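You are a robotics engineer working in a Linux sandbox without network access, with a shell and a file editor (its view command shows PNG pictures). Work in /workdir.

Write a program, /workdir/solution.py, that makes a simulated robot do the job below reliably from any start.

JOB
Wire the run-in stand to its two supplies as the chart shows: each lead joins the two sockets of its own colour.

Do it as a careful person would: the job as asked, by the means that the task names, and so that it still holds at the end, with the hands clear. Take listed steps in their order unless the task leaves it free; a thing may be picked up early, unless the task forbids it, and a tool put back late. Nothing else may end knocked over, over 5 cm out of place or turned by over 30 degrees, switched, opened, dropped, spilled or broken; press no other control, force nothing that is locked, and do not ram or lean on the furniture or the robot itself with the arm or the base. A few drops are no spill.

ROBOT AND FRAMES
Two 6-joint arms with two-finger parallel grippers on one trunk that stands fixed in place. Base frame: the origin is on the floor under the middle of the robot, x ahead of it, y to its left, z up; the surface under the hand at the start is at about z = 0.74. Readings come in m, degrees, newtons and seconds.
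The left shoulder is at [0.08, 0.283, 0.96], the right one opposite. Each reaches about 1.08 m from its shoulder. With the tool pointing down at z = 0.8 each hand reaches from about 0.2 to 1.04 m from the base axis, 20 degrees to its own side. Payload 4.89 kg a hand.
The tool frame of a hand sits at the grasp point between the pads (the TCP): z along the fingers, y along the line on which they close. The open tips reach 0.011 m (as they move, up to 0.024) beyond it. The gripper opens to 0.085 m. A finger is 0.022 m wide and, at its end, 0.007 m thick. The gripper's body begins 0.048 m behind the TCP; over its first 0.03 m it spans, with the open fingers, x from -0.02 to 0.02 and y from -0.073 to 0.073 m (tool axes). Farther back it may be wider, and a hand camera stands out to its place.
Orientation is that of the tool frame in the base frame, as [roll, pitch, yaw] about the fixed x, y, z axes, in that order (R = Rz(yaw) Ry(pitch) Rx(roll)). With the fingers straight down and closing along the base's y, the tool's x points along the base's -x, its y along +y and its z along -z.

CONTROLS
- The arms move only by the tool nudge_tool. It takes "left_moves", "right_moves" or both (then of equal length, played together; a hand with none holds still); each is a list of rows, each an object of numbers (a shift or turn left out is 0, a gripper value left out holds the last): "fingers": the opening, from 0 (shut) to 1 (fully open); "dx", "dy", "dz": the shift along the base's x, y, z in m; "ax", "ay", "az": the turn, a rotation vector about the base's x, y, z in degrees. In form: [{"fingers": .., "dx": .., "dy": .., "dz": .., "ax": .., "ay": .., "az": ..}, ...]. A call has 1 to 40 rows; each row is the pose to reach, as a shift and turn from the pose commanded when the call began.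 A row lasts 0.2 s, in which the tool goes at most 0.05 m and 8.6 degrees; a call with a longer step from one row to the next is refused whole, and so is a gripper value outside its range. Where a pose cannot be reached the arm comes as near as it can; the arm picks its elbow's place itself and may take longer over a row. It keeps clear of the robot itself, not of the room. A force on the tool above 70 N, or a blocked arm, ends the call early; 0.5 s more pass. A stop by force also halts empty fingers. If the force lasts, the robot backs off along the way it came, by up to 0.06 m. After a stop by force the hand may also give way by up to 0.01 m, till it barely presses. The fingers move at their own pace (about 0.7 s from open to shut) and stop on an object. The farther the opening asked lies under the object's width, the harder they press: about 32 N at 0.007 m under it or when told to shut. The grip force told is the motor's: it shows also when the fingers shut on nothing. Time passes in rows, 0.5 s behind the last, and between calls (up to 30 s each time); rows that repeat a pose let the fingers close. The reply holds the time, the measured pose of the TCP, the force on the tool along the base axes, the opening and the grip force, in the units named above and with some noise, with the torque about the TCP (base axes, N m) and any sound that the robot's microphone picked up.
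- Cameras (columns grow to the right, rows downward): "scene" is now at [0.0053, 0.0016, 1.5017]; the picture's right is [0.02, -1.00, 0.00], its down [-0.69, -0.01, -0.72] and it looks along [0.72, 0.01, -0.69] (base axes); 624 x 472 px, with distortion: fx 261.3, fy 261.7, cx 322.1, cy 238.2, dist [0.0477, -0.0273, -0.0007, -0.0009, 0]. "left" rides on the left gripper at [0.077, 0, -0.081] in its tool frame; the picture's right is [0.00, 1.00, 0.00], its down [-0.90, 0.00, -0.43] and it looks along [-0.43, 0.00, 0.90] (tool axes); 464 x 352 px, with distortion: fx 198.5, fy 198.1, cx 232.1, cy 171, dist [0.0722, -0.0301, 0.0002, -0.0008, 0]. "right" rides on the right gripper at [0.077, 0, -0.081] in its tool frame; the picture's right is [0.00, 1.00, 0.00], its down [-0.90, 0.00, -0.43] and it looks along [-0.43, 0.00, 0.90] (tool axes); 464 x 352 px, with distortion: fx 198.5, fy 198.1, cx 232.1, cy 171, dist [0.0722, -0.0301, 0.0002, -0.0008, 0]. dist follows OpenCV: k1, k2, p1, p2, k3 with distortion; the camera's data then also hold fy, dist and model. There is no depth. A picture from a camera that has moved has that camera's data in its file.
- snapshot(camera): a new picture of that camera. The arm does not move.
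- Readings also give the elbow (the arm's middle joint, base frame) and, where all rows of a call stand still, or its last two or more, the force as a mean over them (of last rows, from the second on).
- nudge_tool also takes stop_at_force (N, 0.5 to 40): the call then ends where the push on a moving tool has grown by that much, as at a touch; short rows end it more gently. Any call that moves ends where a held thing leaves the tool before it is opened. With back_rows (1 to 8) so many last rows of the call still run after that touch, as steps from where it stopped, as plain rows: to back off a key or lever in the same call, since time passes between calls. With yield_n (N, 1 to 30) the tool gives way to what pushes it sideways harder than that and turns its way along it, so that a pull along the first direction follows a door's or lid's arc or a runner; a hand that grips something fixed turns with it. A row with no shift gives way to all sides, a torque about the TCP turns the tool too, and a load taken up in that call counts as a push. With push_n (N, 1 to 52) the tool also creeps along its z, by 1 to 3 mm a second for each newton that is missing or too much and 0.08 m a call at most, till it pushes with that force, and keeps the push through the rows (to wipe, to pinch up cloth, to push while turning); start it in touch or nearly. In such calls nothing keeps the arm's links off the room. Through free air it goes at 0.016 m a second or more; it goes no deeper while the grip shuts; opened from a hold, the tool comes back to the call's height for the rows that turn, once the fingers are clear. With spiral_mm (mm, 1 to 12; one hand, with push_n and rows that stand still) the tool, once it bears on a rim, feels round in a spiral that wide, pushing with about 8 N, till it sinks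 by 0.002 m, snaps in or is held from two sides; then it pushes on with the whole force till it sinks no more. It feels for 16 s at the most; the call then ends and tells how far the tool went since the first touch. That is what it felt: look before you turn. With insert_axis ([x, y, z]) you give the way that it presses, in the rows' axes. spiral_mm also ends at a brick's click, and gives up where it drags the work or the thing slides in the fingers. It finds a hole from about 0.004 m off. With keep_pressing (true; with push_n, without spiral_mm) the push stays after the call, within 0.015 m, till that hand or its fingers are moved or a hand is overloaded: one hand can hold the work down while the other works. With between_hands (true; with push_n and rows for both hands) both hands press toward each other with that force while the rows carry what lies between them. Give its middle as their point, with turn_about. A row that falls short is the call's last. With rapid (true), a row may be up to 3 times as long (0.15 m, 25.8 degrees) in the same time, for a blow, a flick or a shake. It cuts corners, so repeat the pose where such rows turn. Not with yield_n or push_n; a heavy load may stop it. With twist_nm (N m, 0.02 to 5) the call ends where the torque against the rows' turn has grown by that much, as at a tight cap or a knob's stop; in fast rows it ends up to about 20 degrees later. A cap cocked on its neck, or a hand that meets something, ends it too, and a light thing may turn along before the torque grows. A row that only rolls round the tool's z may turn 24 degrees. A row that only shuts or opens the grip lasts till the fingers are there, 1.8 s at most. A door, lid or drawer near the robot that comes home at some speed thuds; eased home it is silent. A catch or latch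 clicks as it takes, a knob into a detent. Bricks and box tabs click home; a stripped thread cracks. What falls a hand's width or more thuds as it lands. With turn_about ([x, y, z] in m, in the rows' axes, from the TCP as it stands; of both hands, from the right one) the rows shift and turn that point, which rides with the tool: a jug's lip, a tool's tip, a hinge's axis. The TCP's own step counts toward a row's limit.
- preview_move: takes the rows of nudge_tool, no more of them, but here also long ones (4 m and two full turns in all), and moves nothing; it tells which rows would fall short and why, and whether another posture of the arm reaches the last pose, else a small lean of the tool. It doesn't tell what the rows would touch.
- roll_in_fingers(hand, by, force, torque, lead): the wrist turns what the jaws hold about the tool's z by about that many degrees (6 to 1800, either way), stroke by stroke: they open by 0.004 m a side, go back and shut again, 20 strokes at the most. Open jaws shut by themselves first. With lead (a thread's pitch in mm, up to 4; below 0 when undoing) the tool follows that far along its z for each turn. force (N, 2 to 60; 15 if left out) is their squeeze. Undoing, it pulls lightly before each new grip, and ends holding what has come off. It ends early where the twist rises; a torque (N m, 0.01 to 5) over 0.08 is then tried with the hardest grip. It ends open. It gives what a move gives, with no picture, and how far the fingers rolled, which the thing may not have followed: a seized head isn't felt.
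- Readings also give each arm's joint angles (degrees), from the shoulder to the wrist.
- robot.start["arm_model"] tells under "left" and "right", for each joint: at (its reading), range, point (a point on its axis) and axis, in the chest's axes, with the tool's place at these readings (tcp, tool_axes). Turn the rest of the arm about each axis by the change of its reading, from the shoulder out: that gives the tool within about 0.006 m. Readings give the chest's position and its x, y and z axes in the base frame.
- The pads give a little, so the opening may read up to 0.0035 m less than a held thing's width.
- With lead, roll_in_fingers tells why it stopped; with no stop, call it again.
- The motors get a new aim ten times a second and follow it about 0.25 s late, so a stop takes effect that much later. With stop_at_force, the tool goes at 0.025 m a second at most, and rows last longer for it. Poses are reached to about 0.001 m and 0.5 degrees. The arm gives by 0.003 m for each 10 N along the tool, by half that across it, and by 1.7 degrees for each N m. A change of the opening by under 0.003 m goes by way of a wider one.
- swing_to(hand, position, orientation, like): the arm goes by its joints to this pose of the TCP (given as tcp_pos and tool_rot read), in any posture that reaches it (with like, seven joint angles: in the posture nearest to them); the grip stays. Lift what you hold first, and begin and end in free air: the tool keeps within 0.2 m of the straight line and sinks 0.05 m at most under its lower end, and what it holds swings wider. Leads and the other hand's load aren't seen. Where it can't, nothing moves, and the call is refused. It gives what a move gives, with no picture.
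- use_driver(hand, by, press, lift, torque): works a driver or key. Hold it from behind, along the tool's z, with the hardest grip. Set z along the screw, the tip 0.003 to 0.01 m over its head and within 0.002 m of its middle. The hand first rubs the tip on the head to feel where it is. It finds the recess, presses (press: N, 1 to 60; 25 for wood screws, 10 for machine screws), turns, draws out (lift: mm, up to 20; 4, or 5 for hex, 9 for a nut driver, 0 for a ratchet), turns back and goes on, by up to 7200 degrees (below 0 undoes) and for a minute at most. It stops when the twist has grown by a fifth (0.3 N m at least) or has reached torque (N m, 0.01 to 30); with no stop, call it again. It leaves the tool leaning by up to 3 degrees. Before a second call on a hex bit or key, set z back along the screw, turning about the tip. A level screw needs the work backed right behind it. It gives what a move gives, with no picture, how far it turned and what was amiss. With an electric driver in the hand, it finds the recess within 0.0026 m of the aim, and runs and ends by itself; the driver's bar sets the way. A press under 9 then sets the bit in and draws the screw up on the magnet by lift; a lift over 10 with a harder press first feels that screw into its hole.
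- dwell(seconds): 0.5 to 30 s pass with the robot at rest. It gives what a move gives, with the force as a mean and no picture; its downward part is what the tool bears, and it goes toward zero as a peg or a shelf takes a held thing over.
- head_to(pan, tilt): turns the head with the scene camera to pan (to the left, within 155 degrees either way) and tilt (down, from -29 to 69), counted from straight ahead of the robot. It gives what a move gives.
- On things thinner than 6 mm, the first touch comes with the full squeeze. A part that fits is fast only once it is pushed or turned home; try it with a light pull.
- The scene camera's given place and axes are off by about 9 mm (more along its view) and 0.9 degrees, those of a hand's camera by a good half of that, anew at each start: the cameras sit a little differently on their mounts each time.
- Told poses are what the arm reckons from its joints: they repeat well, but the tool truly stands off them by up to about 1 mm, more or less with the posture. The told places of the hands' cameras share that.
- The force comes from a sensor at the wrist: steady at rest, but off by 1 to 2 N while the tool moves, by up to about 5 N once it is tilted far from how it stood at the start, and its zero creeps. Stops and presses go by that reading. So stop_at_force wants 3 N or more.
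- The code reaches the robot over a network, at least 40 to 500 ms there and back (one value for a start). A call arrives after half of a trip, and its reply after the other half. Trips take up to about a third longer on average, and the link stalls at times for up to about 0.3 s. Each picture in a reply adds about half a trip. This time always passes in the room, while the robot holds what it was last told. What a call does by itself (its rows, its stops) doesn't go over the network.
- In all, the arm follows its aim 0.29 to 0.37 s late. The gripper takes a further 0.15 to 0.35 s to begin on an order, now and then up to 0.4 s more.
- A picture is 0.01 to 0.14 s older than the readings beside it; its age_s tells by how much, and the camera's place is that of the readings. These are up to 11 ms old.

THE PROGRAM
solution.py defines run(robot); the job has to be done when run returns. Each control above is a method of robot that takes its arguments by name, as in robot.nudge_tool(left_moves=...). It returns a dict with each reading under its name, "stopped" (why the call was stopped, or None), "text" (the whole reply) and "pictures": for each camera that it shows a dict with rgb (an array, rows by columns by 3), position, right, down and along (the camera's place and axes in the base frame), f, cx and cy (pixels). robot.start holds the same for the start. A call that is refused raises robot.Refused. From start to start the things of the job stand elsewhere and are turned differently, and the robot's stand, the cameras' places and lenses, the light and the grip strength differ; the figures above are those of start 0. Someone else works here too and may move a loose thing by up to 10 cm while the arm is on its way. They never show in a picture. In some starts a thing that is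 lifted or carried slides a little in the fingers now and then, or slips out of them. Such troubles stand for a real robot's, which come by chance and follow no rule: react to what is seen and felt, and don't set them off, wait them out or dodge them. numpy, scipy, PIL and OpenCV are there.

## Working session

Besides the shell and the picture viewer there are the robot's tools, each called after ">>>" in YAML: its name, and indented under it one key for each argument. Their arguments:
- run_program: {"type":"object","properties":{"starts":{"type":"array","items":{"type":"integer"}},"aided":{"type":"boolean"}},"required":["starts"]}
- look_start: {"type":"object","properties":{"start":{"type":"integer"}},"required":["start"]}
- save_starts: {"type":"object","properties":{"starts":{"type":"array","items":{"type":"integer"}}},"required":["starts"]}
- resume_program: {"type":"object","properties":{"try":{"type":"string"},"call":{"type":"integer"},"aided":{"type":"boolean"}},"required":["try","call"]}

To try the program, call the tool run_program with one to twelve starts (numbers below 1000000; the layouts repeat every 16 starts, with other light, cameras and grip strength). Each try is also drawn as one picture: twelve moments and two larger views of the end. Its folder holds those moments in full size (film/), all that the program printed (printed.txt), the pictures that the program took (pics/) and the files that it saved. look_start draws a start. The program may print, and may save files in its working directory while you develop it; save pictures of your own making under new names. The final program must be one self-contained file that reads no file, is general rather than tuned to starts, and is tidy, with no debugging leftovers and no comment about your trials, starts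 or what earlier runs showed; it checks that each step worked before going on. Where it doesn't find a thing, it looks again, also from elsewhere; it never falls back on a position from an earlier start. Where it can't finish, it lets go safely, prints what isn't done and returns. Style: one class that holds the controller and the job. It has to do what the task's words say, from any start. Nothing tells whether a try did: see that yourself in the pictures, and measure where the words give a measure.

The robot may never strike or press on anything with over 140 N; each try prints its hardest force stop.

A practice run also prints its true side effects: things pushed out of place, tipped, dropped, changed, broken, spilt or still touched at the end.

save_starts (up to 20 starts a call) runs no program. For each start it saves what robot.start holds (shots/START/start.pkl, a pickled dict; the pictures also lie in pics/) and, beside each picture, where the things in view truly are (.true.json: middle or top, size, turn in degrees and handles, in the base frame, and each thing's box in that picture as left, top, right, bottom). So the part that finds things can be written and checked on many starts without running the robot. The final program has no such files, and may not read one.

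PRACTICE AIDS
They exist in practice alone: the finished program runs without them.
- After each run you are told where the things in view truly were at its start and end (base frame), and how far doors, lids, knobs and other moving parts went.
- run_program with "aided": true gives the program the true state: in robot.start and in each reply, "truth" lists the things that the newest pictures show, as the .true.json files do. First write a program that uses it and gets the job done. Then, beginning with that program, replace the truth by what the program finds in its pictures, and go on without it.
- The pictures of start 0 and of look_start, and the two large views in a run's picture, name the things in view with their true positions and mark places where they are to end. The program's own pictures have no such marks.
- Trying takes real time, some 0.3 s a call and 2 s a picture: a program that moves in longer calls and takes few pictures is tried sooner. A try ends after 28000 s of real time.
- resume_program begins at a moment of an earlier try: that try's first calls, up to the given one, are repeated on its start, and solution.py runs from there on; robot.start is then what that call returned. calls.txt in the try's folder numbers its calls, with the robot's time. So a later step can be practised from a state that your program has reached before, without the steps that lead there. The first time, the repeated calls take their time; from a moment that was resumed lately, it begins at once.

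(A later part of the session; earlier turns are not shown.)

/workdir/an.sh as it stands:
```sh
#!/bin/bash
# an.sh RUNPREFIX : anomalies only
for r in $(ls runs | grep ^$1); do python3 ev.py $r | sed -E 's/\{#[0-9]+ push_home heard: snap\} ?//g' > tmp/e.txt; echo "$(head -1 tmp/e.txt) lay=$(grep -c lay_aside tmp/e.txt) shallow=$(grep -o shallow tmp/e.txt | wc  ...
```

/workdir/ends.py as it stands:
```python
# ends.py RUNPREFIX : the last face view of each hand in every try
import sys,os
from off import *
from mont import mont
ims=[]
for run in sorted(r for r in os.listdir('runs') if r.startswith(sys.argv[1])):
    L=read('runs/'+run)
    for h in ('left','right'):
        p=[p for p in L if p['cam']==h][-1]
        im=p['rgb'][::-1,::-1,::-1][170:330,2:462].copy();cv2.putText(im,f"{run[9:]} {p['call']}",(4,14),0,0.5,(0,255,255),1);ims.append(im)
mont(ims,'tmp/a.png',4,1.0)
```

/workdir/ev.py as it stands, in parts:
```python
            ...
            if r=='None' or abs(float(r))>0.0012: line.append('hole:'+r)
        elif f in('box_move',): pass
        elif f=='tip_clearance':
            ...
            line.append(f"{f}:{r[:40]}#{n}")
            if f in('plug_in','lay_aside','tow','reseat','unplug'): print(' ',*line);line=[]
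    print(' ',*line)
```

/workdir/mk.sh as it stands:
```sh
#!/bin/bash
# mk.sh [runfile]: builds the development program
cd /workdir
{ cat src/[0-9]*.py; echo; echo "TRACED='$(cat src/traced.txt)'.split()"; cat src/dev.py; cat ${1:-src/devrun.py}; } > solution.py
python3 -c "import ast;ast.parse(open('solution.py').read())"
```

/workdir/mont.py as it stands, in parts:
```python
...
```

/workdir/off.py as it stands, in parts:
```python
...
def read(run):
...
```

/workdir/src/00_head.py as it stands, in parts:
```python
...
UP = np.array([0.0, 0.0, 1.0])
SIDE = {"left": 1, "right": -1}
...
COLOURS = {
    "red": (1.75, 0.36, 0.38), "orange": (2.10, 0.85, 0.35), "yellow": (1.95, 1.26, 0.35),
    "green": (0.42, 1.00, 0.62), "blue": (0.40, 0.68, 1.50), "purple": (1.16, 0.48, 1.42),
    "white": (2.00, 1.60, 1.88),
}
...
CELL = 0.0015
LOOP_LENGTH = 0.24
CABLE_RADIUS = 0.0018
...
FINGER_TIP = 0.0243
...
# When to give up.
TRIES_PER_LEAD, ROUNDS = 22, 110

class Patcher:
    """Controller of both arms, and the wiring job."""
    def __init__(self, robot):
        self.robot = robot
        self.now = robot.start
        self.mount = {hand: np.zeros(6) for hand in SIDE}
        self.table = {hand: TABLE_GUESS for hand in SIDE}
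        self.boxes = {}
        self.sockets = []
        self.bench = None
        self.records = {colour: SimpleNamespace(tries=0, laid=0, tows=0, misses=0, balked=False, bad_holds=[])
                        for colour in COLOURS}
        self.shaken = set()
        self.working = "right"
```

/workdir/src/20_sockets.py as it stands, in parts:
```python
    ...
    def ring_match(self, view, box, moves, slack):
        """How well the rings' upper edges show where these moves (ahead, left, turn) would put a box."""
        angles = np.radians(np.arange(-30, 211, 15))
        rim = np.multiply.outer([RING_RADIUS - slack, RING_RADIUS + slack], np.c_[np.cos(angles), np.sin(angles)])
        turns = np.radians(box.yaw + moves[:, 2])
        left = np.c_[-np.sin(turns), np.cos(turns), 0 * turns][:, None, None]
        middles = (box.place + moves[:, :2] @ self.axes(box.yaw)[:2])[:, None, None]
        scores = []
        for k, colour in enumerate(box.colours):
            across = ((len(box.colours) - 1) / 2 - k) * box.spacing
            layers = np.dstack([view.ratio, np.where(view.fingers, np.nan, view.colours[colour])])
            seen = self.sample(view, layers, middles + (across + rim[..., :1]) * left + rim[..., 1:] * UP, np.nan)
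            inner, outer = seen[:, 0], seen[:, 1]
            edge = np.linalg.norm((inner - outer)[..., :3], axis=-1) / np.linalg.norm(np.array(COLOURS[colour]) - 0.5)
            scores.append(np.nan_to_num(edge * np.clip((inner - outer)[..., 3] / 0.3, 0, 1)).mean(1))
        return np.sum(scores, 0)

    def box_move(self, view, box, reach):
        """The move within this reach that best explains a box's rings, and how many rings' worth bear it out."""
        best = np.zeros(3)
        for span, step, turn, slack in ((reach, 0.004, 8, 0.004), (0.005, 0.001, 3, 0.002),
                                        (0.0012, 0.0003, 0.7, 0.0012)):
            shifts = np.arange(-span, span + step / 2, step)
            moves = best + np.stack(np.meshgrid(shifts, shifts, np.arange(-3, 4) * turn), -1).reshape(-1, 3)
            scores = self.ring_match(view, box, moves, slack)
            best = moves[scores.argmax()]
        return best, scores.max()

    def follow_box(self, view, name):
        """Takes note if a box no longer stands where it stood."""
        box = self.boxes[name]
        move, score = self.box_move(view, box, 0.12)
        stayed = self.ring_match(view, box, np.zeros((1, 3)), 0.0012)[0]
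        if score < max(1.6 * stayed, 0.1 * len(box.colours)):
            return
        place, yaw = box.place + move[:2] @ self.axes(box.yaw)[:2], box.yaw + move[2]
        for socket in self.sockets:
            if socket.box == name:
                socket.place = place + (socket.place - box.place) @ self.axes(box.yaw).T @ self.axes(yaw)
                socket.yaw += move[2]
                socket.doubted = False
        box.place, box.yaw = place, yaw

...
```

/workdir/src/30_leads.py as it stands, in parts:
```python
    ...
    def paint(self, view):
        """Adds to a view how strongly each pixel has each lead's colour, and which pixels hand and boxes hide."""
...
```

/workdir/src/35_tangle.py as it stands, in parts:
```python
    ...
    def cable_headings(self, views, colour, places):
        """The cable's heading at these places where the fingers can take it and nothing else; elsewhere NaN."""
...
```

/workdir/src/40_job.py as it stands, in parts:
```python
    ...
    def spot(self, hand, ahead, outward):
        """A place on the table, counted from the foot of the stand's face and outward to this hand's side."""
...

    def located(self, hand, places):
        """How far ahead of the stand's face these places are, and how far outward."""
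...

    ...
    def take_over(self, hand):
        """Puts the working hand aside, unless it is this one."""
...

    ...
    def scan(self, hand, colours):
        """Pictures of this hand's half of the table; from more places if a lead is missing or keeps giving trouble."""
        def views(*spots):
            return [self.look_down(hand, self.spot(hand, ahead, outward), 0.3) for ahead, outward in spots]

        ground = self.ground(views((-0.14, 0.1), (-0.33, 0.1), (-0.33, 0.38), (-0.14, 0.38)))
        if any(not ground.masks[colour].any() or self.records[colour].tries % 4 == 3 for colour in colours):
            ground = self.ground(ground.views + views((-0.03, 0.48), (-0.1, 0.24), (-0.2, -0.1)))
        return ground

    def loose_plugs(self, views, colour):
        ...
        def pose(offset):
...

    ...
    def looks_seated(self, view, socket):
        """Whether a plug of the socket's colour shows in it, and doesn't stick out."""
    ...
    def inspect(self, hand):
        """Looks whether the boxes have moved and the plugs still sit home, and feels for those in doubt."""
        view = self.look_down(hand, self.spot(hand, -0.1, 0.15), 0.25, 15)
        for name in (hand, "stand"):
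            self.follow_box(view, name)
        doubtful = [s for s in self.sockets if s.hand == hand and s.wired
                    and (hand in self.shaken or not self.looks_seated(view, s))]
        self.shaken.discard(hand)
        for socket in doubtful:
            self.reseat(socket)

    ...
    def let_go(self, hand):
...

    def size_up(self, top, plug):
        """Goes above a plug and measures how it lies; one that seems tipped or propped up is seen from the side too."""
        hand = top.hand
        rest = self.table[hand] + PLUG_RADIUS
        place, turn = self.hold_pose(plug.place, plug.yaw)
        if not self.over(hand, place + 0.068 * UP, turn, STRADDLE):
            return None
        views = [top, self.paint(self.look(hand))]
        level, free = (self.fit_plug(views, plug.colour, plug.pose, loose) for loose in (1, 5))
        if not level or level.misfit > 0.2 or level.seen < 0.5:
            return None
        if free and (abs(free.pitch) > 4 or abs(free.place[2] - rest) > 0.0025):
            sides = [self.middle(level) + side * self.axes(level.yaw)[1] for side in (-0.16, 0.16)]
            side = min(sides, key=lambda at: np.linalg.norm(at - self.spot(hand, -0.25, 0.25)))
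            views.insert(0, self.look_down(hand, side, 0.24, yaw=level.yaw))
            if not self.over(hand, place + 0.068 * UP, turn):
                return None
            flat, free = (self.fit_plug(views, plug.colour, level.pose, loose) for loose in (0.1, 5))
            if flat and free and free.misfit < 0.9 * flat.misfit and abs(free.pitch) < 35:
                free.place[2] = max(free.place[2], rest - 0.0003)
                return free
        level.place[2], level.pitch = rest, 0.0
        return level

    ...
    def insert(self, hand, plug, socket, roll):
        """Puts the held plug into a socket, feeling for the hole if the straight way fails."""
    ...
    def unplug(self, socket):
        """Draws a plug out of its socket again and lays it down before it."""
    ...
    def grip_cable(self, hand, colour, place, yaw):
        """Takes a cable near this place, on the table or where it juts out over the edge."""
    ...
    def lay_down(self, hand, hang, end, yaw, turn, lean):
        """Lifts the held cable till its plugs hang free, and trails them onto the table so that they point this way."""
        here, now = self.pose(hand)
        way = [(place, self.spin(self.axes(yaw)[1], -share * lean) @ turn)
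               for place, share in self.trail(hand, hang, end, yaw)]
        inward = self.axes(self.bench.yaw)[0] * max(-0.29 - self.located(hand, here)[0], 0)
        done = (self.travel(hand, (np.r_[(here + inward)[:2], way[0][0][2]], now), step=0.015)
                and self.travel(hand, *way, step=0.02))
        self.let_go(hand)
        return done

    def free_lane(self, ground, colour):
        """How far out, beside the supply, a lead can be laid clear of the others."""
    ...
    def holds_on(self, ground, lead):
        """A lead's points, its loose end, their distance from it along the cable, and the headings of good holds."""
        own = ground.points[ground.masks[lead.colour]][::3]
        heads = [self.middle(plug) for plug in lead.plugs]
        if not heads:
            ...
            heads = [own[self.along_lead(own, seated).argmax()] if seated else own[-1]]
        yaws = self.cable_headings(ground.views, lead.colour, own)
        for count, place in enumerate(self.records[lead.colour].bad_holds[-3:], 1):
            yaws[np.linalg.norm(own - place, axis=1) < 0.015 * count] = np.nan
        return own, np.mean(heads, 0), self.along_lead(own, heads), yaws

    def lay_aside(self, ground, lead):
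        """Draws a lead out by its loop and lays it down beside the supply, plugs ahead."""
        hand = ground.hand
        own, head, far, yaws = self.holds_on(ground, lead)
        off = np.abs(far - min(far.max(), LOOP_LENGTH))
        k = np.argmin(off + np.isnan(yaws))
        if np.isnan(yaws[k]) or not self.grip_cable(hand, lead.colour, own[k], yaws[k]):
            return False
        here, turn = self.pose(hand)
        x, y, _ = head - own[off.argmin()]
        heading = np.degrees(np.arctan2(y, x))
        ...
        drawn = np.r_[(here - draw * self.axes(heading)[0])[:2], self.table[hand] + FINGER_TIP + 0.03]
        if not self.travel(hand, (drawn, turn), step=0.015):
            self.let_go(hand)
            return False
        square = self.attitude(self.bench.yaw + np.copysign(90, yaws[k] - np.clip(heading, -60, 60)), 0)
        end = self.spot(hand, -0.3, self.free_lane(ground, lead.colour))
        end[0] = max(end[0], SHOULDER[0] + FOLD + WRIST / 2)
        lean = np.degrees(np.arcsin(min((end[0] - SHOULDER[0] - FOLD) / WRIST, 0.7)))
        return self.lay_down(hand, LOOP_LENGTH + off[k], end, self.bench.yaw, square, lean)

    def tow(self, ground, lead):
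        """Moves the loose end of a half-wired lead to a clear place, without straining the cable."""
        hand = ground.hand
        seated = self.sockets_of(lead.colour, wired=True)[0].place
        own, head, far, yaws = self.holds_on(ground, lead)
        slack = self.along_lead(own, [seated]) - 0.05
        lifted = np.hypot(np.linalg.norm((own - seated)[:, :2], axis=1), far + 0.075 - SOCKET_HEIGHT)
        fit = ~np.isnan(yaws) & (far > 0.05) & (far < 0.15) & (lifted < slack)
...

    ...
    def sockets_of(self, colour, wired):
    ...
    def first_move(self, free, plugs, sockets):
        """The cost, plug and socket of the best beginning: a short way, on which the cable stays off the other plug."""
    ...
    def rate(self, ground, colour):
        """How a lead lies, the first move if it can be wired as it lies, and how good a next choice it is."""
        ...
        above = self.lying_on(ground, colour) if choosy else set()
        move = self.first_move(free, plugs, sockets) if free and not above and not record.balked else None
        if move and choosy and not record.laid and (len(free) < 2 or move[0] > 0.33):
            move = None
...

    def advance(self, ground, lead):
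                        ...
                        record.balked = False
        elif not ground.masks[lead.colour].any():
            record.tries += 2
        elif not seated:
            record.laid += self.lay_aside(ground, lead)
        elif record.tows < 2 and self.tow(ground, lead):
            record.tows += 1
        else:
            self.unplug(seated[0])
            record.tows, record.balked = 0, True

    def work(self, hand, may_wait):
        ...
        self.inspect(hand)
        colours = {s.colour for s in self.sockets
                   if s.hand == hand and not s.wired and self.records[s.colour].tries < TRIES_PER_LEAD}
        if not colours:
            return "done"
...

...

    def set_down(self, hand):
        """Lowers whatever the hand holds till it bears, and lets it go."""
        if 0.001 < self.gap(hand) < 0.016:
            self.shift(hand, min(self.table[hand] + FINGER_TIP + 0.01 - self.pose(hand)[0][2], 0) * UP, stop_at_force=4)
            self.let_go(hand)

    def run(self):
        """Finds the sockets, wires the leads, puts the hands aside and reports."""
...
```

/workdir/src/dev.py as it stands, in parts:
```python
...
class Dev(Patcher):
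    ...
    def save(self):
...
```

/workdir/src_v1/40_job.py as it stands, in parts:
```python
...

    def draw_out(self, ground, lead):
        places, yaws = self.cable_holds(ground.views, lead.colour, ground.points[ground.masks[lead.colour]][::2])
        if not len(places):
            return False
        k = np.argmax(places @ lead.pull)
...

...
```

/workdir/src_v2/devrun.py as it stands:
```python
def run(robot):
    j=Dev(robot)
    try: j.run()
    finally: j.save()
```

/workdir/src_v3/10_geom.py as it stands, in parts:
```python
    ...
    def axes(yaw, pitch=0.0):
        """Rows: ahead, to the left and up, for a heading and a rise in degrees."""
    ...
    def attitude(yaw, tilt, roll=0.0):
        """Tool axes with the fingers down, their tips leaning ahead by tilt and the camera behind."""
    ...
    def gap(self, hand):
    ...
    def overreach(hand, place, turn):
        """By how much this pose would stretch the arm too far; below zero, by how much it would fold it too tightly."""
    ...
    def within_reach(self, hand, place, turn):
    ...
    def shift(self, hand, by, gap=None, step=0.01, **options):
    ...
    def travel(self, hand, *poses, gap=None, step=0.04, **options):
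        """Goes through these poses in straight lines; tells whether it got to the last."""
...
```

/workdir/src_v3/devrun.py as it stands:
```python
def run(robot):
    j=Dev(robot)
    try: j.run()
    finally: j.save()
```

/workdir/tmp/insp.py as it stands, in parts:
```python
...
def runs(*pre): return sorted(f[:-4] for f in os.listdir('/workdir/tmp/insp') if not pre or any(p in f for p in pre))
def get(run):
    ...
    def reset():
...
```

```bash
cd /workdir && rm -rf src_v4 && cp -r src src_v4 && cat > tmp/ed.py <<'EOF'
def sub(p,*pairs):
    s=open('/workdir/'+p).read()
    for a,b in pairs:
        assert s.count(a)==1,(p,a)
        s=s.replace(a,b)
    open('/workdir/'+p,'w').write(s)
EOF
cd tmp && python3 - <<'EOF'
from ed import sub
sub('src/20_sockets.py',
('''        """How well the rings' upper edges show where these moves (ahead, left, turn) would put a box."""
        angles = np.radians(np.arange(-30, 211, 15))
''','''        """The share of a box's rings whose two sides both show where these moves (ahead, left, turn) would put it."""
        angles = np.radians(np.arange(-37.5, 218, 15))
'''),
('''            inner, outer = seen[:, 0], seen[:, 1]
            edge = np.linalg.norm((inner - outer)[..., :3], axis=-1) / np.linalg.norm(np.array(COLOURS[colour]) - 0.5)
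            scores.append(np.nan_to_num(edge * np.clip((inner - outer)[..., 3] / 0.3, 0, 1)).mean(1))
        return np.sum(scores, 0)
''','''            step = np.nan_to_num(seen[:, 0] - seen[:, 1])
            edge = np.linalg.norm(step[..., :3], axis=-1) / np.linalg.norm(np.array(COLOURS[colour]) - 0.5)
            shows = np.clip(edge / 0.2, 0, 1) * np.clip(step[..., 3] / 0.25, 0, 1)
            scores.append(shows.reshape(len(moves), 2, -1).mean(2).min(1))
        return np.mean(scores, 0)
'''),
('''    def box_move(self, view, box, reach):
        """The move within this reach that best explains a box's rings, and how many rings' worth bear it out."""
''','''    def box_move(self, view, box):
        """The move that best explains a box's rings, and the share of them that bear it out."""
'''),
('''((reach, 0.004, 8, 0.004), (0.005, 0.001, 3, 0.002),''','''((0.12, 0.004, 8, 0.004), (0.005, 0.001, 3, 0.002),'''),
('''    def follow_box(self, view, name):
        """Takes note if a box no longer stands where it stood."""
        box = self.boxes[name]
        move, score = self.box_move(view, box, 0.12)
        stayed = self.ring_match(view, box, np.zeros((1, 3)), 0.0012)[0]
        if score < max(1.6 * stayed, 0.1 * len(box.colours)):
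            return
''','''    def follow_box(self, view, name, play):
        """Takes note if a box has plainly moved by more than this play."""
        box = self.boxes[name]
        move, score = self.box_move(view, box)
        if score < 0.48 or np.linalg.norm(move * (1, 1, np.radians(box.half) / 2)) < play:
            return
'''))
sub('src/00_head.py',
('''SimpleNamespace(tries=0, laid=0, tows=0, misses=0, balked=False, bad_holds=[])
                        for colour in COLOURS}''','''SimpleNamespace(tries=0, laid=0, tows=0, misses=0, bad_holds=[],
                                                balked=False, astray=False) for colour in COLOURS}'''),
("TRIES_PER_LEAD, ROUNDS = 22, 110","TRIES_PER_LEAD, ROUNDS = 18, 70"))
sub('src/40_job.py',
('''        for name in (hand, "stand"):
            self.follow_box(view, name)
        doubtful = [s for s in self.sockets if s.hand == hand and s.wired
                    and (hand in self.shaken or not self.looks_seated(view, s))]
''','''        self.follow_box(view, hand, 0.002)
        self.follow_box(view, "stand", 0.005)
        doubtful = [s for s in self.sockets if s.hand == hand
                    and (s.wired != self.looks_seated(view, s) or s.wired and hand in self.shaken)]
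'''),
('''    def size_up(self, top, plug):''','''    def set_down(self, hand):
        """Lowers whatever the hand holds till it bears, and lets it go."""
        if 0.001 < self.gap(hand) < 0.016:
            self.shift(hand, min(self.table[hand] + FINGER_TIP + 0.01 - self.pose(hand)[0][2], 0) * UP, stop_at_force=4)
        self.let_go(hand)

    def size_up(self, top, plug):'''),
('''    def set_down(self, hand):
        """Lowers whatever the hand holds till it bears, and lets it go."""
        if 0.001 < self.gap(hand) < 0.016:
            self.shift(hand, min(self.table[hand] + FINGER_TIP + 0.01 - self.pose(hand)[0][2], 0) * UP, stop_at_force=4)
            self.let_go(hand)

''',''),
('''        done = (self.travel(hand, (np.r_[(here + inward)[:2], way[0][0][2]], now), step=0.015)
                and self.travel(hand, *way, step=0.02))
        self.let_go(hand)
        return done
''','''        lifted = self.within_reach(hand, np.r_[(here + inward)[:2], way[0][0][2]], now)
        way = [(self.within_reach(hand, *pose), pose[1]) for pose in way]
        if self.travel(hand, (lifted, now), step=0.015) and self.travel(hand, *way, step=0.02):
            self.let_go(hand)
            return True
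        self.set_down(hand)
        return False
'''),
('''        yaws = self.cable_headings(ground.views, lead.colour, own)
''','''        yaws = self.cable_headings(ground.views, lead.colour, own)
        yaws[[self.overreach(ground.hand, place + 0.085 * UP, self.attitude(0, 0)) > 0.01 for place in own]] = np.nan
'''),
('''    def lay_aside(self, ground, lead):
        """Draws a lead out by its loop and lays it down beside the supply, plugs ahead."""
        hand = ground.hand
''','''    def draw_out(self, ground, lead):
        """Takes a lead by its loop and draws it out a little; gives the length that will hang and the hand's side."""
        hand = ground.hand
'''),
('''        if np.isnan(yaws[k]) or not self.grip_cable(hand, lead.colour, own[k], yaws[k]):
            return False
        here, turn''','''        if np.isnan(yaws[k]) or not self.grip_cable(hand, lead.colour, own[k], yaws[k]):
            return None
        here, turn'''),
('''        if not self.travel(hand, (drawn, turn), step=0.015):
            self.let_go(hand)
            return False
        square = self.attitude(self.bench.yaw + np.copysign(90, yaws[k] - np.clip(heading, -60, 60)), 0)
        end = self.spot(hand, -0.3, self.free_lane(ground, lead.colour))
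''','''        if not self.travel(hand, (self.within_reach(hand, drawn, turn), turn), step=0.015):
            self.set_down(hand)
            return None
        return LOOP_LENGTH + off[k], np.copysign(90, yaws[k] - np.clip(heading, -60, 60))

    def lay_aside(self, ground, lead):
        """Lays a lead down beside the supply, plugs ahead."""
        hand, drawn = ground.hand, self.draw_out(ground, lead)
        if not drawn:
            return False
        hang, side = drawn
        end = self.spot(hand, -0.3, self.free_lane(ground, lead.colour))
'''),
('''        return self.lay_down(hand, LOOP_LENGTH + off[k], end, self.bench.yaw, square, lean)
''','''        return self.lay_down(hand, hang, end, self.bench.yaw, self.attitude(self.bench.yaw + side, 0), lean)

    def hand_back(self, ground, lead):
        """Lays a lead of the other hand across the middle of the table, with its loop towards that hand."""
        hand, drawn = ground.hand, self.draw_out(ground, lead)
        if drawn:
            self.lay_down(hand, drawn[0], self.spot(hand, -0.27, -0.14), self.bench.yaw + 90 * SIDE[hand],
                          self.attitude(self.bench.yaw, 0), 0)
'''),
('''        move = self.first_move(free, plugs, sockets) if free and not above and not record.balked else None
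''','''        move = self.first_move(free, plugs, sockets) if free and not (above or record.balked or record.astray) else None
'''),
('''        seated = self.sockets_of(lead.colour, wired=True)
        record.tries += 1
''','''        seated = self.sockets_of(lead.colour, wired=True)
        in_sight = self.in_sight(ground, lead.colour)
        record.tries += 1
'''),
('''        elif not ground.masks[lead.colour].any():
            record.tries += 2
        elif not seated:
            record.laid += self.lay_aside(ground, lead)
        elif record.tows < 2 and self.tow(ground, lead):
            record.tows += 1
        else:
            self.unplug(seated[0])
            record.tows, record.balked = 0, True
''','''        elif seated:
            if in_sight and record.tows < 2 and self.tow(ground, lead):
                record.tows += 1
            else:
                self.unplug(seated[0])
                record.tows, record.balked = 0, True
        elif record.astray:
            record.astray = False
            if in_sight:
                self.hand_back(ground, lead)
        elif in_sight and self.located(hand, ground.points[ground.masks[lead.colour]])[1].min() > -0.22:
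            record.laid += self.lay_aside(ground, lead)
        else:
            record.astray = True
'''),
('''        if any(not ground.masks[colour].any() or self.records[colour].tries % 4 == 3 for colour in colours):
            ground = self.ground(ground.views + views((-0.03, 0.48), (-0.1, 0.24), (-0.2, -0.1)))
        return ground
''','''        if any(not self.in_sight(ground, colour) or self.records[colour].tries % 4 == 3 for colour in colours):
            ground = self.ground(ground.views + views((-0.03, 0.48), (-0.1, 0.24), (-0.2, -0.1)))
        return ground

    @staticmethod
    def in_sight(ground, colour):
        """Whether about half of a lead or more shows."""
        return ground.masks[colour].sum() * CELL ** 2 > 2.5 * CABLE_RADIUS * LOOP_LENGTH
'''),
('''        colours = {s.colour for s in self.sockets
                   if s.hand == hand and not s.wired and self.records[s.colour].tries < TRIES_PER_LEAD}
''','''        colours = {s.colour for s in self.sockets if not s.wired and self.records[s.colour].tries < TRIES_PER_LEAD
                   and (s.hand == hand) != self.records[s.colour].astray}
'''))
EOF
cd .. ; for f in src/[0-9]*.py; do awk -v f=$f 'length>120{print f":"NR": "$0}' $f; done; python3 -c "print(2.5*0.0018*0.24/0.0015**2)"
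cat > tmp/t4.py <<'EOF'
# follow_box: false alarms with the boxes as surveyed, and recovery of simulated moves
import sys;sys.path.insert(0,'/workdir/tmp')
from insp import *
rng=np.random.default_rng(0);al=[];rec=[];low=[]
for run in runs(*sys.argv[1:]):
    j,V=get(run)
    for v in V[:1]+V[len(V)//2:len(V)//2+1]+V[-2:]:
        j.paint(v)
        for n,play in ((v.hand,0.002),('stand',0.005)):
            j.reset();b=j.boxes[n];p0,y0=b.place.copy(),b.yaw
            m,s=j.box_move(v,b);low.append(s)
            if s>=0.48 and np.linalg.norm(m*(1,1,np.radians(b.half)/2))>=play: al.append((run[9:],v.call,n,np.round(m*[1e3,1e3,1],1).tolist(),round(s,2)))
        n=v.hand;b=j.boxes[n];j.reset();m0,_=j.box_move(v,b);p0=b.place+m0[:2]@j.axes(b.yaw)[:2];y0=b.yaw+m0[2]
        b.place=p0+np.r_[rng.uniform(-.07,.07,2),0];b.yaw=y0+rng.uniform(-15,15)
        j.follow_box(v,n,0.002);rec.append((np.linalg.norm(b.place-p0)*1e3,abs(b.yaw-y0)))
print(len(low),'lowest scores',np.sort(low)[:8]);print('moves taken',al);rec=np.array(rec);print('recovery mm,deg',np.percentile(rec,[50,90,99,100],0).T)
EOF
time python3 tmp/t4.py 013_ 014_
```

```text
479.9999999999999
192 lowest scores [0.5129 0.532  0.5357 0.5413 0.5447 0.547  0.5486 0.5554]
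moves taken [('1000', 412, 'right', [3.4, 0.0, -0.7], np.float64(0.94)), ('1004', 350, 'left', [2.0, -1.2, 0.7], np.float64(0.92)), ('1004', 353, 'right', [2.7, 1.3, 0.0], np.float64(0.94)), ('1008', 414, 'right', [1.7, 1.0, -0.7], np.float64(0.86)), ('1012', 425, 'right', [2.7, 1.3, 0.0], np.float64(0.83)), ('18', 401, 'right', [2.4, -0.1, 0.0], np.float64(0.91)), ('2002', 401, 'left', [2.0, 0.1, 0.7], np.float64(0.87)), ('2002', 404, 'right', [2.3, -0.2, 0.0], np.float64(0.91)), ('2005', 419, 'right', [2.7, -0.3, 0.7], np.float64(0.89)), ('2008', 400, 'right', [3.4, -0.3, 0.0], np.float64(0.94)), ('2009', 425, 'right', [1.7, 1.0, -0.7], np.float64(0.86)), ('2012', 354, 'left', [2.0, -0.6, 0.0], np.float64(0.88)), ('2013', 368, 'right', [2.3, 0.1, -0.7], np.float64(0.9)), ('2014', 430, 'right', [2.0, -0.3, 0.0], np.float64(0.9)), ('2015', 424, 'left', [2.0, -0.2, 0.0], np.float64(0.89)), ('2015', 427, 'right', [2.0, 1.4, 0.0], np.float64(0.9))]
recovery mm,deg [[0.2562 0.5258 0.9109 0.9335]
 [0.21   0.4863 0.6344 0.7073]]
real	4m59.614s
user	4m47.517s
sys	0m11.804s
```

```bash
cd /workdir && sed -i 's/$/ hand_back draw_out/' src/traced.txt && cat src/traced.txt && cat > src/exp2.py <<'EOF'
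class Exp(Dev):
    def wire_all(self, hands):
        hand, colour = [('right','blue'),('left','purple')][int(round(self.robot.start['left_tcp_pos'][0]*1e4))%2]
        self.take_over(hand)
        for _ in range(2):
            ground = self.scan(hand, {colour})
            if self.lay_aside(ground, Patcher.rate(self, ground, colour)): break
        super().wire_all(hands)
def run(robot):
    j=Exp(robot)
    try: j.run()
    finally: j.save()
EOF
./mk.sh src/exp2.py && python3 mock.py 014_start2013 420 2>&1 | tail -5; grep -E '^(hand_back|draw_out|lay_aside|tow|unplug|reseat)' tmp/mock/trace.txt | sort | cut -c1-40 | uniq -c | head -20
```

```text
survey pick carry held_offset insert rate hindrance grip_cable free_lane lay_aside lay_down tow plug_in roll_for find_hole box_move reseat unplug grip_seated tip_clearance size_up hand_back draw_out
  return _methods._mean(a, axis=axis, dtype=dtype,
numpy/_core/_methods.py:136: RuntimeWarning: invalid value encountered in divide
  ret = um.true_divide(
real 41 cpu 43 sim 418 wired 11
mock ended
      1 draw_out [] -> None
      1 draw_out [] -> [0.2829 -90]
      2 draw_out [] -> [0.3229 -90]
      1 lay_aside [] -> False
      3 lay_aside [] -> True
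     24 reseat [] -> None
```

```bash
cd /workdir && python3 -W error::RuntimeWarning mock.py 014_start2013 420 2>&1 | grep -A1 'solution.py' | tail -12 | cut -c1-200
```

```text
  File "/workdir/solution.py", line 1311, in traced
    out=f(self,*a,**k); self.say(name,brief([x for x in a if isinstance(x,(str,int,float))]),'->',brief(out)); return out
  File "/workdir/solution.py", line 876, in pick
    plug = plug and not self.hindrance(top, plug) and self.size_up(top, plug)
--
  File "/workdir/solution.py", line 1311, in traced
    out=f(self,*a,**k); self.say(name,brief([x for x in a if isinstance(x,(str,int,float))]),'->',brief(out)); return out
  File "/workdir/solution.py", line 854, in size_up
    views = [top, self.paint(self.look(hand))]
--
  File "/workdir/solution.py", line 443, in paint
    mat = np.median(rgb[matlike if matlike.sum() > 500 else ~hand], 0)
```

>>> run_program:
  starts: [2012,2013,2020,2033,2043,2016]

```text
start 2012: the program ran to its end; ended at 887 s after 446 calls; force stops 0; side effects: none; picture: runs/015_start2012/film.png
truly, at the start (base frame, m): green lead middle [0.662, 0.271, 0.742]; green plug middle [0.771, 0.331, 0.746], turned -72.0 degrees; green plug middle [0.786, 0.286, 0.746], turned -72.0 degrees; red lead middle [0.591, 0.148, 0.742]; red plug middle [0.701, 0.206, 0.746], turned -73.0 degrees; red plug middle [0.715, 0.16, 0.746], turned -73.0 degrees; yellow lead middle [0.62, 0.068, 0.742]; yellow plug middle [0.738, 0.108, 0.746], turned -83.0 degrees; yellow plug middle [0.744, 0.06, 0.746], turned -83.0 degrees; blue lead middle [0.633, -0.052, 0.742]; blue plug middle [0.738, 0.014, 0.746], turned -69.0 degrees; blue plug middle [0.755, -0.031, 0.746], turned -69.0 degrees; purple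 lead middle [0.647, -0.162, 0.742]; purple plug middle [0.743, -0.082, 0.746], turned -61.0 degrees; purple plug middle [0.765, -0.124, 0.746], turned -64.0 degrees; white lead middle [0.617, -0.205, 0.744]
truly, at the end (base frame, m): green lead middle [0.758, 0.116, 0.763]; green plug middle [0.842, 0.0, 0.782], turned -90.0 degrees; green plug middle [0.846, 0.237, 0.782], turned -82.0 degrees; red lead middle [0.727, 0.188, 0.76]; red plug middle [0.841, 0.277, 0.782], turned -82.0 degrees; red plug middle [0.842, 0.126, 0.782], turned -90.0 degrees; yellow lead middle [0.74, 0.201, 0.769]; yellow plug middle [0.842, 0.084, 0.782], turned -90.0 degrees; yellow plug middle [0.836, 0.316, 0.782], turned -82.0 degrees; blue lead middle [0.748, 0.129, 0.764]; blue plug middle [0.842, 0.042, 0.782], turned -90.0 degrees; blue plug middle [0.851, 0.197, 0.782], turned -83.0 degrees; purple lead middle [0.731, -0.192, 0.763]; purple plug middle [0.829, -0.272, 0.782], turned -111.0 degrees; purple plug middle [0.842, -0.126, 0.782], turned -90.0 degrees; white lead middle [0.731, -0.129, 0.762]
All leads are wired.
real 1408 cpu 74 sim 887.0 wired 14

start 2013: the program ran to its end; ended at 1174 s after 563 calls; force stops 0; side effects: none; picture: runs/015_start2013/film.png
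truly, at the start (base frame, m): green lead middle [0.59, 0.351, 0.744]; green plug middle [0.71, 0.383, 0.746], turned -89.0 degrees; green plug middle [0.715, 0.332, 0.746], turned -89.0 degrees; red lead middle [0.654, 0.319, 0.743]; red plug middle [0.766, 0.267, 0.746], turned -125.0 degrees; red plug middle [0.739, 0.227, 0.746], turned -123.0 degrees; yellow lead middle [0.622, 0.071, 0.745]; yellow plug middle [0.714, 0.154, 0.746], turned -60.0 degrees; yellow plug middle [0.74, 0.114, 0.746], turned -59.0 degrees; blue lead middle [0.682, 0.049, 0.744]; blue plug middle [0.806, 0.075, 0.746], turned -89.0 degrees; blue plug middle [0.801, 0.026, 0.746], turned -89.0 degrees; purple lead middle [0.638, 0.019, 0.744]; purple plug middle [0.758, -0.01, 0.746], turned -112.0 degrees; purple plug middle [0.739, -0.054, 0.746], turned -113.0 degrees; white lead middle [0.622, -0.178, 0.744]
truly, at the end (base frame, m): green lead middle [0.762, 0.16, 0.766]; green plug middle [0.842, 0.05, 0.782], turned -90.0 degrees; green plug middle [0.842, 0.284, 0.782], turned -89.0 degrees; red lead middle [0.743, 0.251, 0.76]; red plug middle [0.842, 0.176, 0.782], turned -90.0 degrees; red plug middle [0.842, 0.324, 0.782], turned -90.0 degrees; yellow lead middle [0.741, 0.254, 0.768]; yellow plug middle [0.842, 0.134, 0.782], turned -90.0 degrees; yellow plug middle [0.842, 0.364, 0.782], turned -90.0 degrees; blue lead middle [0.75, 0.154, 0.764]; blue plug middle [0.843, 0.244, 0.782], turned -90.0 degrees; blue plug middle [0.842, 0.092, 0.782], turned -90.0 degrees; purple lead middle [0.749, -0.138, 0.775]; purple plug middle [0.843, -0.225, 0.782], turned 90.0 degrees; purple plug middle [0.841, -0.076, 0.781], turned 95.0 degrees; white lead middle [0.749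, -0.092, 0.761]
All leads are wired.
real 1967 cpu 103 sim 1174.2 wired 14

start 2020: the program ran to its end; ended at 1264 s after 509 calls; force stops 0; side effects: none; picture: runs/015_start2020/film.png
truly, at the start (base frame, m): green lead middle [0.624, 0.326, 0.742]; green plug middle [0.746, 0.348, 0.746], turned -91.0 degrees; green plug middle [0.745, 0.299, 0.746], turned -91.0 degrees; red lead middle [0.607, 0.207, 0.742]; red plug middle [0.721, 0.255, 0.746], turned -78.0 degrees; red plug middle [0.731, 0.208, 0.746], turned -78.0 degrees; yellow lead middle [0.616, 0.123, 0.742]; yellow plug middle [0.735, 0.157, 0.746], turned -85.0 degrees; yellow plug middle [0.739, 0.109, 0.746], turned -85.0 degrees; blue lead middle [0.683, 0.07, 0.742]; blue plug middle [0.802, 0.105, 0.746], turned -84.0 degrees; blue plug middle [0.807, 0.057, 0.746], turned -84.0 degrees; purple lead middle [0.674, -0.002, 0.742]; purple plug middle [0.799, 0.002, 0.746], turned -100.0 degrees; purple plug middle [0.791, -0.045, 0.746], turned -100.0 degrees; white lead middle [0.643, -0.12, 0.742]
truly, at the end (base frame, m): green lead middle [0.757, 0.165, 0.762]; green plug middle [0.842, 0.05, 0.782], turned -90.0 degrees; green plug middle [0.844, 0.281, 0.782], turned -86.0 degrees; red lead middle [0.74, 0.247, 0.759]; red plug middle [0.842, 0.176, 0.782], turned -90.0 degrees; red plug middle [0.841, 0.321, 0.782], turned -86.0 degrees; yellow lead middle [0.751, 0.243, 0.768]; yellow plug middle [0.842, 0.134, 0.782], turned -90.0 degrees; yellow plug middle [0.839, 0.361, 0.782], turned -86.0 degrees; blue lead middle [0.734, 0.185, 0.773]; blue plug middle [0.842, 0.092, 0.782], turned -90.0 degrees; blue plug middle [0.846, 0.241, 0.782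], turned -86.0 degrees; purple lead middle [0.734, -0.141, 0.782]; purple plug middle [0.842, -0.076, 0.782], turned 90.0 degrees; purple plug middle [0.843, -0.225, 0.782], turned 90.0 degrees; white lead middle [0.748, -0.105, 0.766]
All leads are wired.
real 1860 cpu 92 sim 1264.2 wired 14

start 2033: the program ran to its end; ended at 1233 s after 502 calls; force stops 0; side effects: none; picture: runs/015_start2033/film.png
truly, at the start (base frame, m): green lead middle [0.546, 0.301, 0.742]; green plug middle [0.669, 0.319, 0.746], turned -93.0 degrees; green plug middle [0.667, 0.271, 0.746], turned -93.0 degrees; red lead middle [0.528, 0.22, 0.742]; red plug middle [0.653, 0.212, 0.746], turned -105.0 degrees; red plug middle [0.64, 0.166, 0.746], turned -105.0 degrees; yellow lead middle [0.517, 0.06, 0.742]; yellow plug middle [0.631, 0.109, 0.746], turned -77.0 degrees; yellow plug middle [0.641, 0.062, 0.746], turned -77.0 degrees; blue lead middle [0.539, -0.004, 0.742]; blue plug middle [0.66, 0.027, 0.746], turned -87.0 degrees; blue plug middle [0.662, -0.021, 0.746], turned -87.0 degrees; purple lead middle [0.503, -0.141, 0.744]; purple plug middle [0.612, -0.083, 0.746], turned -72.0 degrees; purple plug middle [0.626, -0.127, 0.746], turned -79.0 degrees; white lead middle [0.558, -0.185, 0.742]
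truly, at the end (base frame, m): green lead middle [0.651, 0.114, 0.763]; green plug middle [0.742, 0.0, 0.782], turned -90.0 degrees; green plug middle [0.733, 0.234, 0.782], turned -85.0 degrees; red lead middle [0.634, 0.193, 0.762]; red plug middle [0.742, 0.126, 0.782], turned -90.0 degrees; red plug middle [0.73, 0.274, 0.782], turned -85.0 degrees; yellow lead middle [0.635, 0.198, 0.769]; yellow plug middle [0.742, 0.084, 0.782], turned -90.0 degrees; yellow plug middle [0.727, 0.314, 0.782], turned -85.0 degrees; blue lead middle [0.64, 0.124, 0.766]; blue plug middle [0.737, 0.195, 0.782], turned 95.0 degrees; blue plug middle [0.742, 0.042, 0.781], turned 90.0 degrees; purple lead middle [0.628, -0.19, 0.759]; purple plug middle [0.718, -0.277, 0.782], turned -107.0 degrees; purple plug middle [0.742, -0.126, 0.782], turned -90.0 degrees; white lead middle [0.63, -0.139, 0.77]
All leads are wired.
real 1844 cpu 96 sim 1232.6 wired 14

start 2043: the program ran to its end; ended at 1198 s after 545 calls; force stops 0; side effects: none; picture: runs/015_start2043/film.png
truly, at the start (base frame, m): green lead middle [0.674, 0.159, 0.742]; green plug middle [0.787, 0.212, 0.746], turned -76.0 degrees; green plug middle [0.799, 0.165, 0.746], turned -76.0 degrees; red lead middle [0.665, 0.067, 0.742]; red plug middle [0.786, 0.097, 0.746], turned -87.0 degrees; red plug middle [0.788, 0.049, 0.746], turned -88.0 degrees; yellow lead middle [0.593, 0.035, 0.745]; yellow plug middle [0.72, 0.039, 0.746], turned 91.0 degrees; yellow plug middle [0.7, 0.003, 0.746], turned 67.0 degrees; blue lead middle [0.622, -0.069, 0.742]; blue plug middle [0.746, -0.073, 0.746], turned -99.0 degrees; blue plug middle [0.735, -0.121, 0.746], turned -106.0 degrees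; purple lead middle [0.619, -0.224, 0.743]; purple plug middle [0.737, -0.186, 0.746], turned -83.0 degrees; purple plug middle [0.743, -0.234, 0.746], turned -83.0 degrees; white lead middle [0.691, -0.245, 0.742]
truly, at the end (base frame, m): green lead middle [0.757, 0.016, 0.763]; green plug middle [0.842, -0.1, 0.782], turned -90.0 degrees; green plug middle [0.843, 0.134, 0.782], turned -89.0 degrees; red lead middle [0.739, 0.094, 0.764]; red plug middle [0.842, 0.026, 0.782], turned -90.0 degrees; red plug middle [0.842, 0.174, 0.782], turned -89.0 degrees; yellow lead middle [0.757, 0.099, 0.767]; yellow plug middle [0.842, 0.214, 0.782], turned 91.0 degrees; yellow plug middle [0.842, -0.016, 0.782], turned 90.0 degrees; blue lead middle [0.739, 0.017, 0.765]; blue plug middle [0.842, -0.058, 0.782], turned -90.0 degrees; blue plug middle [0.843, 0.094, 0.782], turned -90.0 degrees; purple lead middle [0.743, -0.307, 0.765]; white lead middle [0.751, -0.247, 0.765]; white plug middle [0.842, -0.142, 0.782], turned -90.0 degrees; orange lead middle [0.737, -0.245, 0.762]
All leads are wired.
real 1827 cpu 104 sim 1197.9 wired 14

start 2016: the program ran to its end; ended at 1014 s after 479 calls; force stops 0; side effects: none; picture: runs/015_start2016/film.png
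truly, at the start (base frame, m): green lead middle [0.703, 0.345, 0.742]; green plug middle [0.825, 0.367, 0.746], turned -91.0 degrees; green plug middle [0.824, 0.319, 0.746], turned -91.0 degrees; red lead middle [0.713, 0.197, 0.743]; red plug middle [0.817, 0.269, 0.746], turned -67.0 degrees; red plug middle [0.833, 0.223, 0.746], turned -71.0 degrees; yellow lead middle [0.696, 0.126, 0.743]; yellow plug middle [0.812, 0.163, 0.746], turned -79.0 degrees; yellow plug middle [0.821, 0.117, 0.746], turned -87.0 degrees; blue lead middle [0.675, -0.039, 0.742]; blue plug middle [0.773, 0.037, 0.746], turned -64.0 degrees; blue plug middle [0.795, -0.006, 0.746], turned -64.0 degrees; purple lead middle [0.646, -0.12, 0.742]; purple plug middle [0.753, -0.057, 0.746], turned -71.0 degrees; purple plug middle [0.769, -0.102, 0.746], turned -71.0 degrees; white lead middle [0.67, -0.197, 0.742]
truly, at the end (base frame, m): green lead middle [0.806, 0.117, 0.763]; green plug middle [0.892, 0.0, 0.782], turned -90.0 degrees; green plug middle [0.892, 0.235, 0.782], turned -89.0 degrees; red lead middle [0.792, 0.202, 0.762]; red plug middle [0.892, 0.126, 0.782], turned -90.0 degrees; red plug middle [0.892, 0.275, 0.782], turned -90.0 degrees; yellow lead middle [0.79, 0.205, 0.767]; yellow plug middle [0.892, 0.084, 0.782], turned -90.0 degrees; yellow plug middle [0.892, 0.315, 0.782], turned -90.0 degrees; blue lead middle [0.796, 0.129, 0.767]; blue plug middle [0.892, 0.195, 0.782], turned 90.0 degrees; blue plug middle [0.892, 0.042, 0.782], turned 90.0 degrees; purple lead middle [0.783, -0.203, 0.763]; purple plug middle [0.892, -0.126, 0.782], turned -90.0 degrees; white lead middle [0.792, -0.14, 0.764]; white plug middle [0.879, -0.242, 0.782], turned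 -91.0 degrees
All leads are wired.
real 1605 cpu 82 sim 1013.9 wired 14
```

```bash
cd /workdir && sed -i "s/elif f in('box_move',): pass/elif f in('box_move','draw_out'): pass/; s/'tow','reseat','unplug'): print/'tow','reseat','unplug','hand_back'): print/" ev.py && sed -i "s/PITCH|tow|/PITCH|hand_back|tow|/" an.sh && ./an.sh 015 300; python3 ends.py 015
```

```text
== 015_start2012 lay=3 shallow=0
  blu2/2 blu2/2 hand_back:None#398
== 015_start2013 lay=7 shallow=3
  blu2/2<yel gre2/2<red pur2/2 red2/2<gre yel2/2<blu hand_back:None#222
  (points away) yel2/1<pur,blu pur2/2* shallow pick:pur3.826 roll-10 CARRYFAIL {#440 put_back F} plug_in:False#442
== 015_start2016 lay=5 shallow=0
  blu2/2 hand_back:None#430
== 015_start2020 lay=5 shallow=2
  (w) blu2/1<gre pur2/2 (w) red2/1 (w) (w) yel2/0 hand_back:None#258
  PITCH1.791z0.7458 shallow pick:pur88.27 off[0.9,1.4,-2.9] plug_in:True#376
== 015_start2033 lay=5 shallow=0
  blu2/2 blu2/2 hand_back:None#453
  pick:blu-96.65 off[1.0,1.5,-0.2] hole:0.00125 {#493 push_home F} plug_in:True#496
== 015_start2043 lay=6 shallow=1
  ora2/2* pur2/2 whi2/2* PITCH1.77z0.7457 pick:ora0.1405 roll10 off[0.7,0.4,-1.7] plug_in:True#87
  (w) blu2/1 pur2/2 (w) red2/1<yel,gre (w) (w) yel2/0<red hand_back:None#257
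  (w) blu2/1<pur (w) red2/1<yel,gre (w) (w) yel2/0<red GRIP_CABLEFAIL lay_aside:False#275
  blu2/2<pur pur2/2* shallow pick:pur84.72 {#428 carry LEFT} CARRYFAIL plug_in:False#430
```

View /workdir/tmp/a.png

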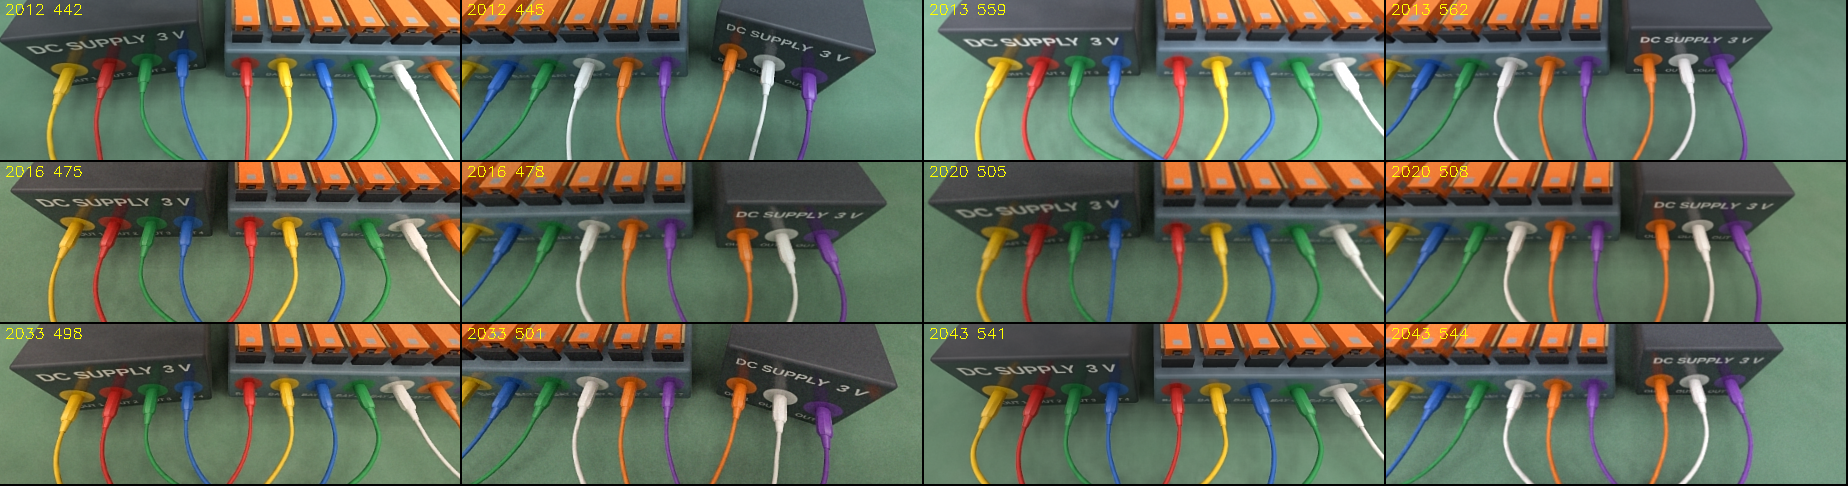

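```bash
cd /workdir && f(){ awk "/#$2 /,/#$3 /" runs/$1/trace.txt | grep -v -E ' pic |look_down|^hindrance|box_move' | sed -E 's/ +/ /g' | cut -c1-260; }; f 015_start2013 434 442; echo; f 015_start2043 424 430; echo; f 015_start2033 489 495;  python3 tmp/v.py "[('015_start2013',[(420,4),(445,4)]),('015_start2043',[(411,4),(433,4)])]" 2 0.0012
```

```text
size_up [] -> <colour=purple place=[0.5609 0.01 0.7452] yaw=3.826 pitch=0 misfit=0.02681 seen=1>
tip_clearance [] -> 0.0046
 #435 pick r 896.0 [0.541, 0.0086, 0.7877] [179.9, 10.0, -176.4] F [0.2 0.5 1.1] gap 0.0211
 #436 pick r 898.2 [0.541, 0.0085, 0.7698] [179.9, 10.0, -176.4] F [0.9 0.7 1.2] gap 0.0211
 #437 grip_plug r 899.9 [0.541, 0.0085, 0.7698] [179.9, 10.0, -176.4] F [1.1 0.7 1.4] gap 0.0127
pick [right] -> <colour=purple place=[0.5609 0.01 0.7452] yaw=3.826 pitch=0 misfit=0.02681 seen=1 short=0.003057>
roll_for [] -> -10
 #438 carry r 905.1 [0.7889, -0.0734, 0.8299] [-169.7, 10.0, -178.0] F [0.2 0.6 0.2] gap 0.0088
carry [right -10] -> False
 #439 put_back r 909.7 [0.5411, 0.0089, 0.7835] [179.8, 9.6, -176.3] F [1.1 0.5 0.8] gap 0.0088
 #440 put_back r 911.3 [0.5414, 0.009, 0.775] [179.8, 9.7, -176.3] F [1.7 1.2 2.8] gap 0.0088 stopped in row 5 (right hand): the force on the tool changed by as much as was asked; the commanded pose now l
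 #441 let_go r 913.1 [0.5411, 0.0089, 0.7748] [179.8, 9.6, -176.3] F [0.6 0.9 0.9] gap 0.0209
 #442 let_go r 914.9 [0.5353, 0.0086, 0.8092] [179.8, 9.6, -176.3] F [0.5 0.7 0.9] gap 0.0209

size_up [] -> <colour=purple place=[ 0.6119 -0.0224 0.746 ] yaw=84.72 pitch=0 misfit=0.044 seen=1>
tip_clearance [] -> 0.0046
 #425 pick r 932.3 [0.6101, -0.0426, 0.7886] [180.0, 10.3, -95.1] F [ 0. -1.3 0.4] gap 0.0207
 #426 pick r 934.6 [0.6101, -0.0424, 0.7701] [180.0, 10.2, -95.1] F [ 1.2 -0.7 0.1] gap 0.0207
 #427 grip_plug r 936.5 [0.6101, -0.0423, 0.7704] [180.0, 10.3, -95.1] F [ 1.4 -0.5 0.9] gap 0.0124
pick [right] -> <colour=purple place=[ 0.6119 -0.0224 0.746 ] yaw=84.72 pitch=0 misfit=0.044 seen=1 short=0.002597>
roll_for [] -> 0
 #428 carry r 940.3 [0.7218, -0.1687, 0.8318] [179.8, 10.1, -152.2] F [0.1 0.1 0.6] gap 0.0 stopped in row 16 (right hand): the held thing left the tool; the commanded pose is now the measured one
carry [right 0] -> False
 #429 let_go r 942.3 [0.7212, -0.1678, 0.8315] [179.8, 10.0, -151.6] F [-0.4 0.1 0.4] gap 0.0207
 #430 let_go r 944.2 [0.7159, -0.1705, 0.8655] [179.8, 10.0, -151.6] F [ 1. -0.2 0. ] gap 0.0207

 #489 carry l 1197.4 [0.6823, 0.1924, 0.8308] [-180.0, 9.8, -175.5] F [ 0.1 -1.8 -0.2] gap 0.0119
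carry [left 0] -> True
held_offset [left 0] -> [ 0.001 0.0015 -0.0002]
 #491 insert l 1200.5 [0.7088, 0.1924, 0.803] [-180.0, 9.8, -175.5] F [ 0.2 -1.4 0.6] gap 0.0119
find_hole [] -> 0.00125
 #493 push_home l 1204.3 [0.7193, 0.1933, 0.8048] [179.9, 9.6, -175.6] F [0.2 0.8 4.4] gap 0.0119 stopped in row 11 (left hand): the force on the tool changed by as much as was asked; the commanded pose now l
 #494 push_home l 1207.3 [0.7292, 0.194, 0.8036] [-180.0, 9.3, -175.7] F [ 1.8 -1.8 0. ] gap 0.0119 heard: snap stopped in row 10 (left hand): the force on the tool changed by as much as was asked; the commanded pose now l
insert [left 0] -> True
 #495 let_go l 1209.4 [0.7283, 0.1939, 0.8037] [-180.0, 9.3, -175.7] F [ 0.5 -1.5 0.3] gap 0.0207
```

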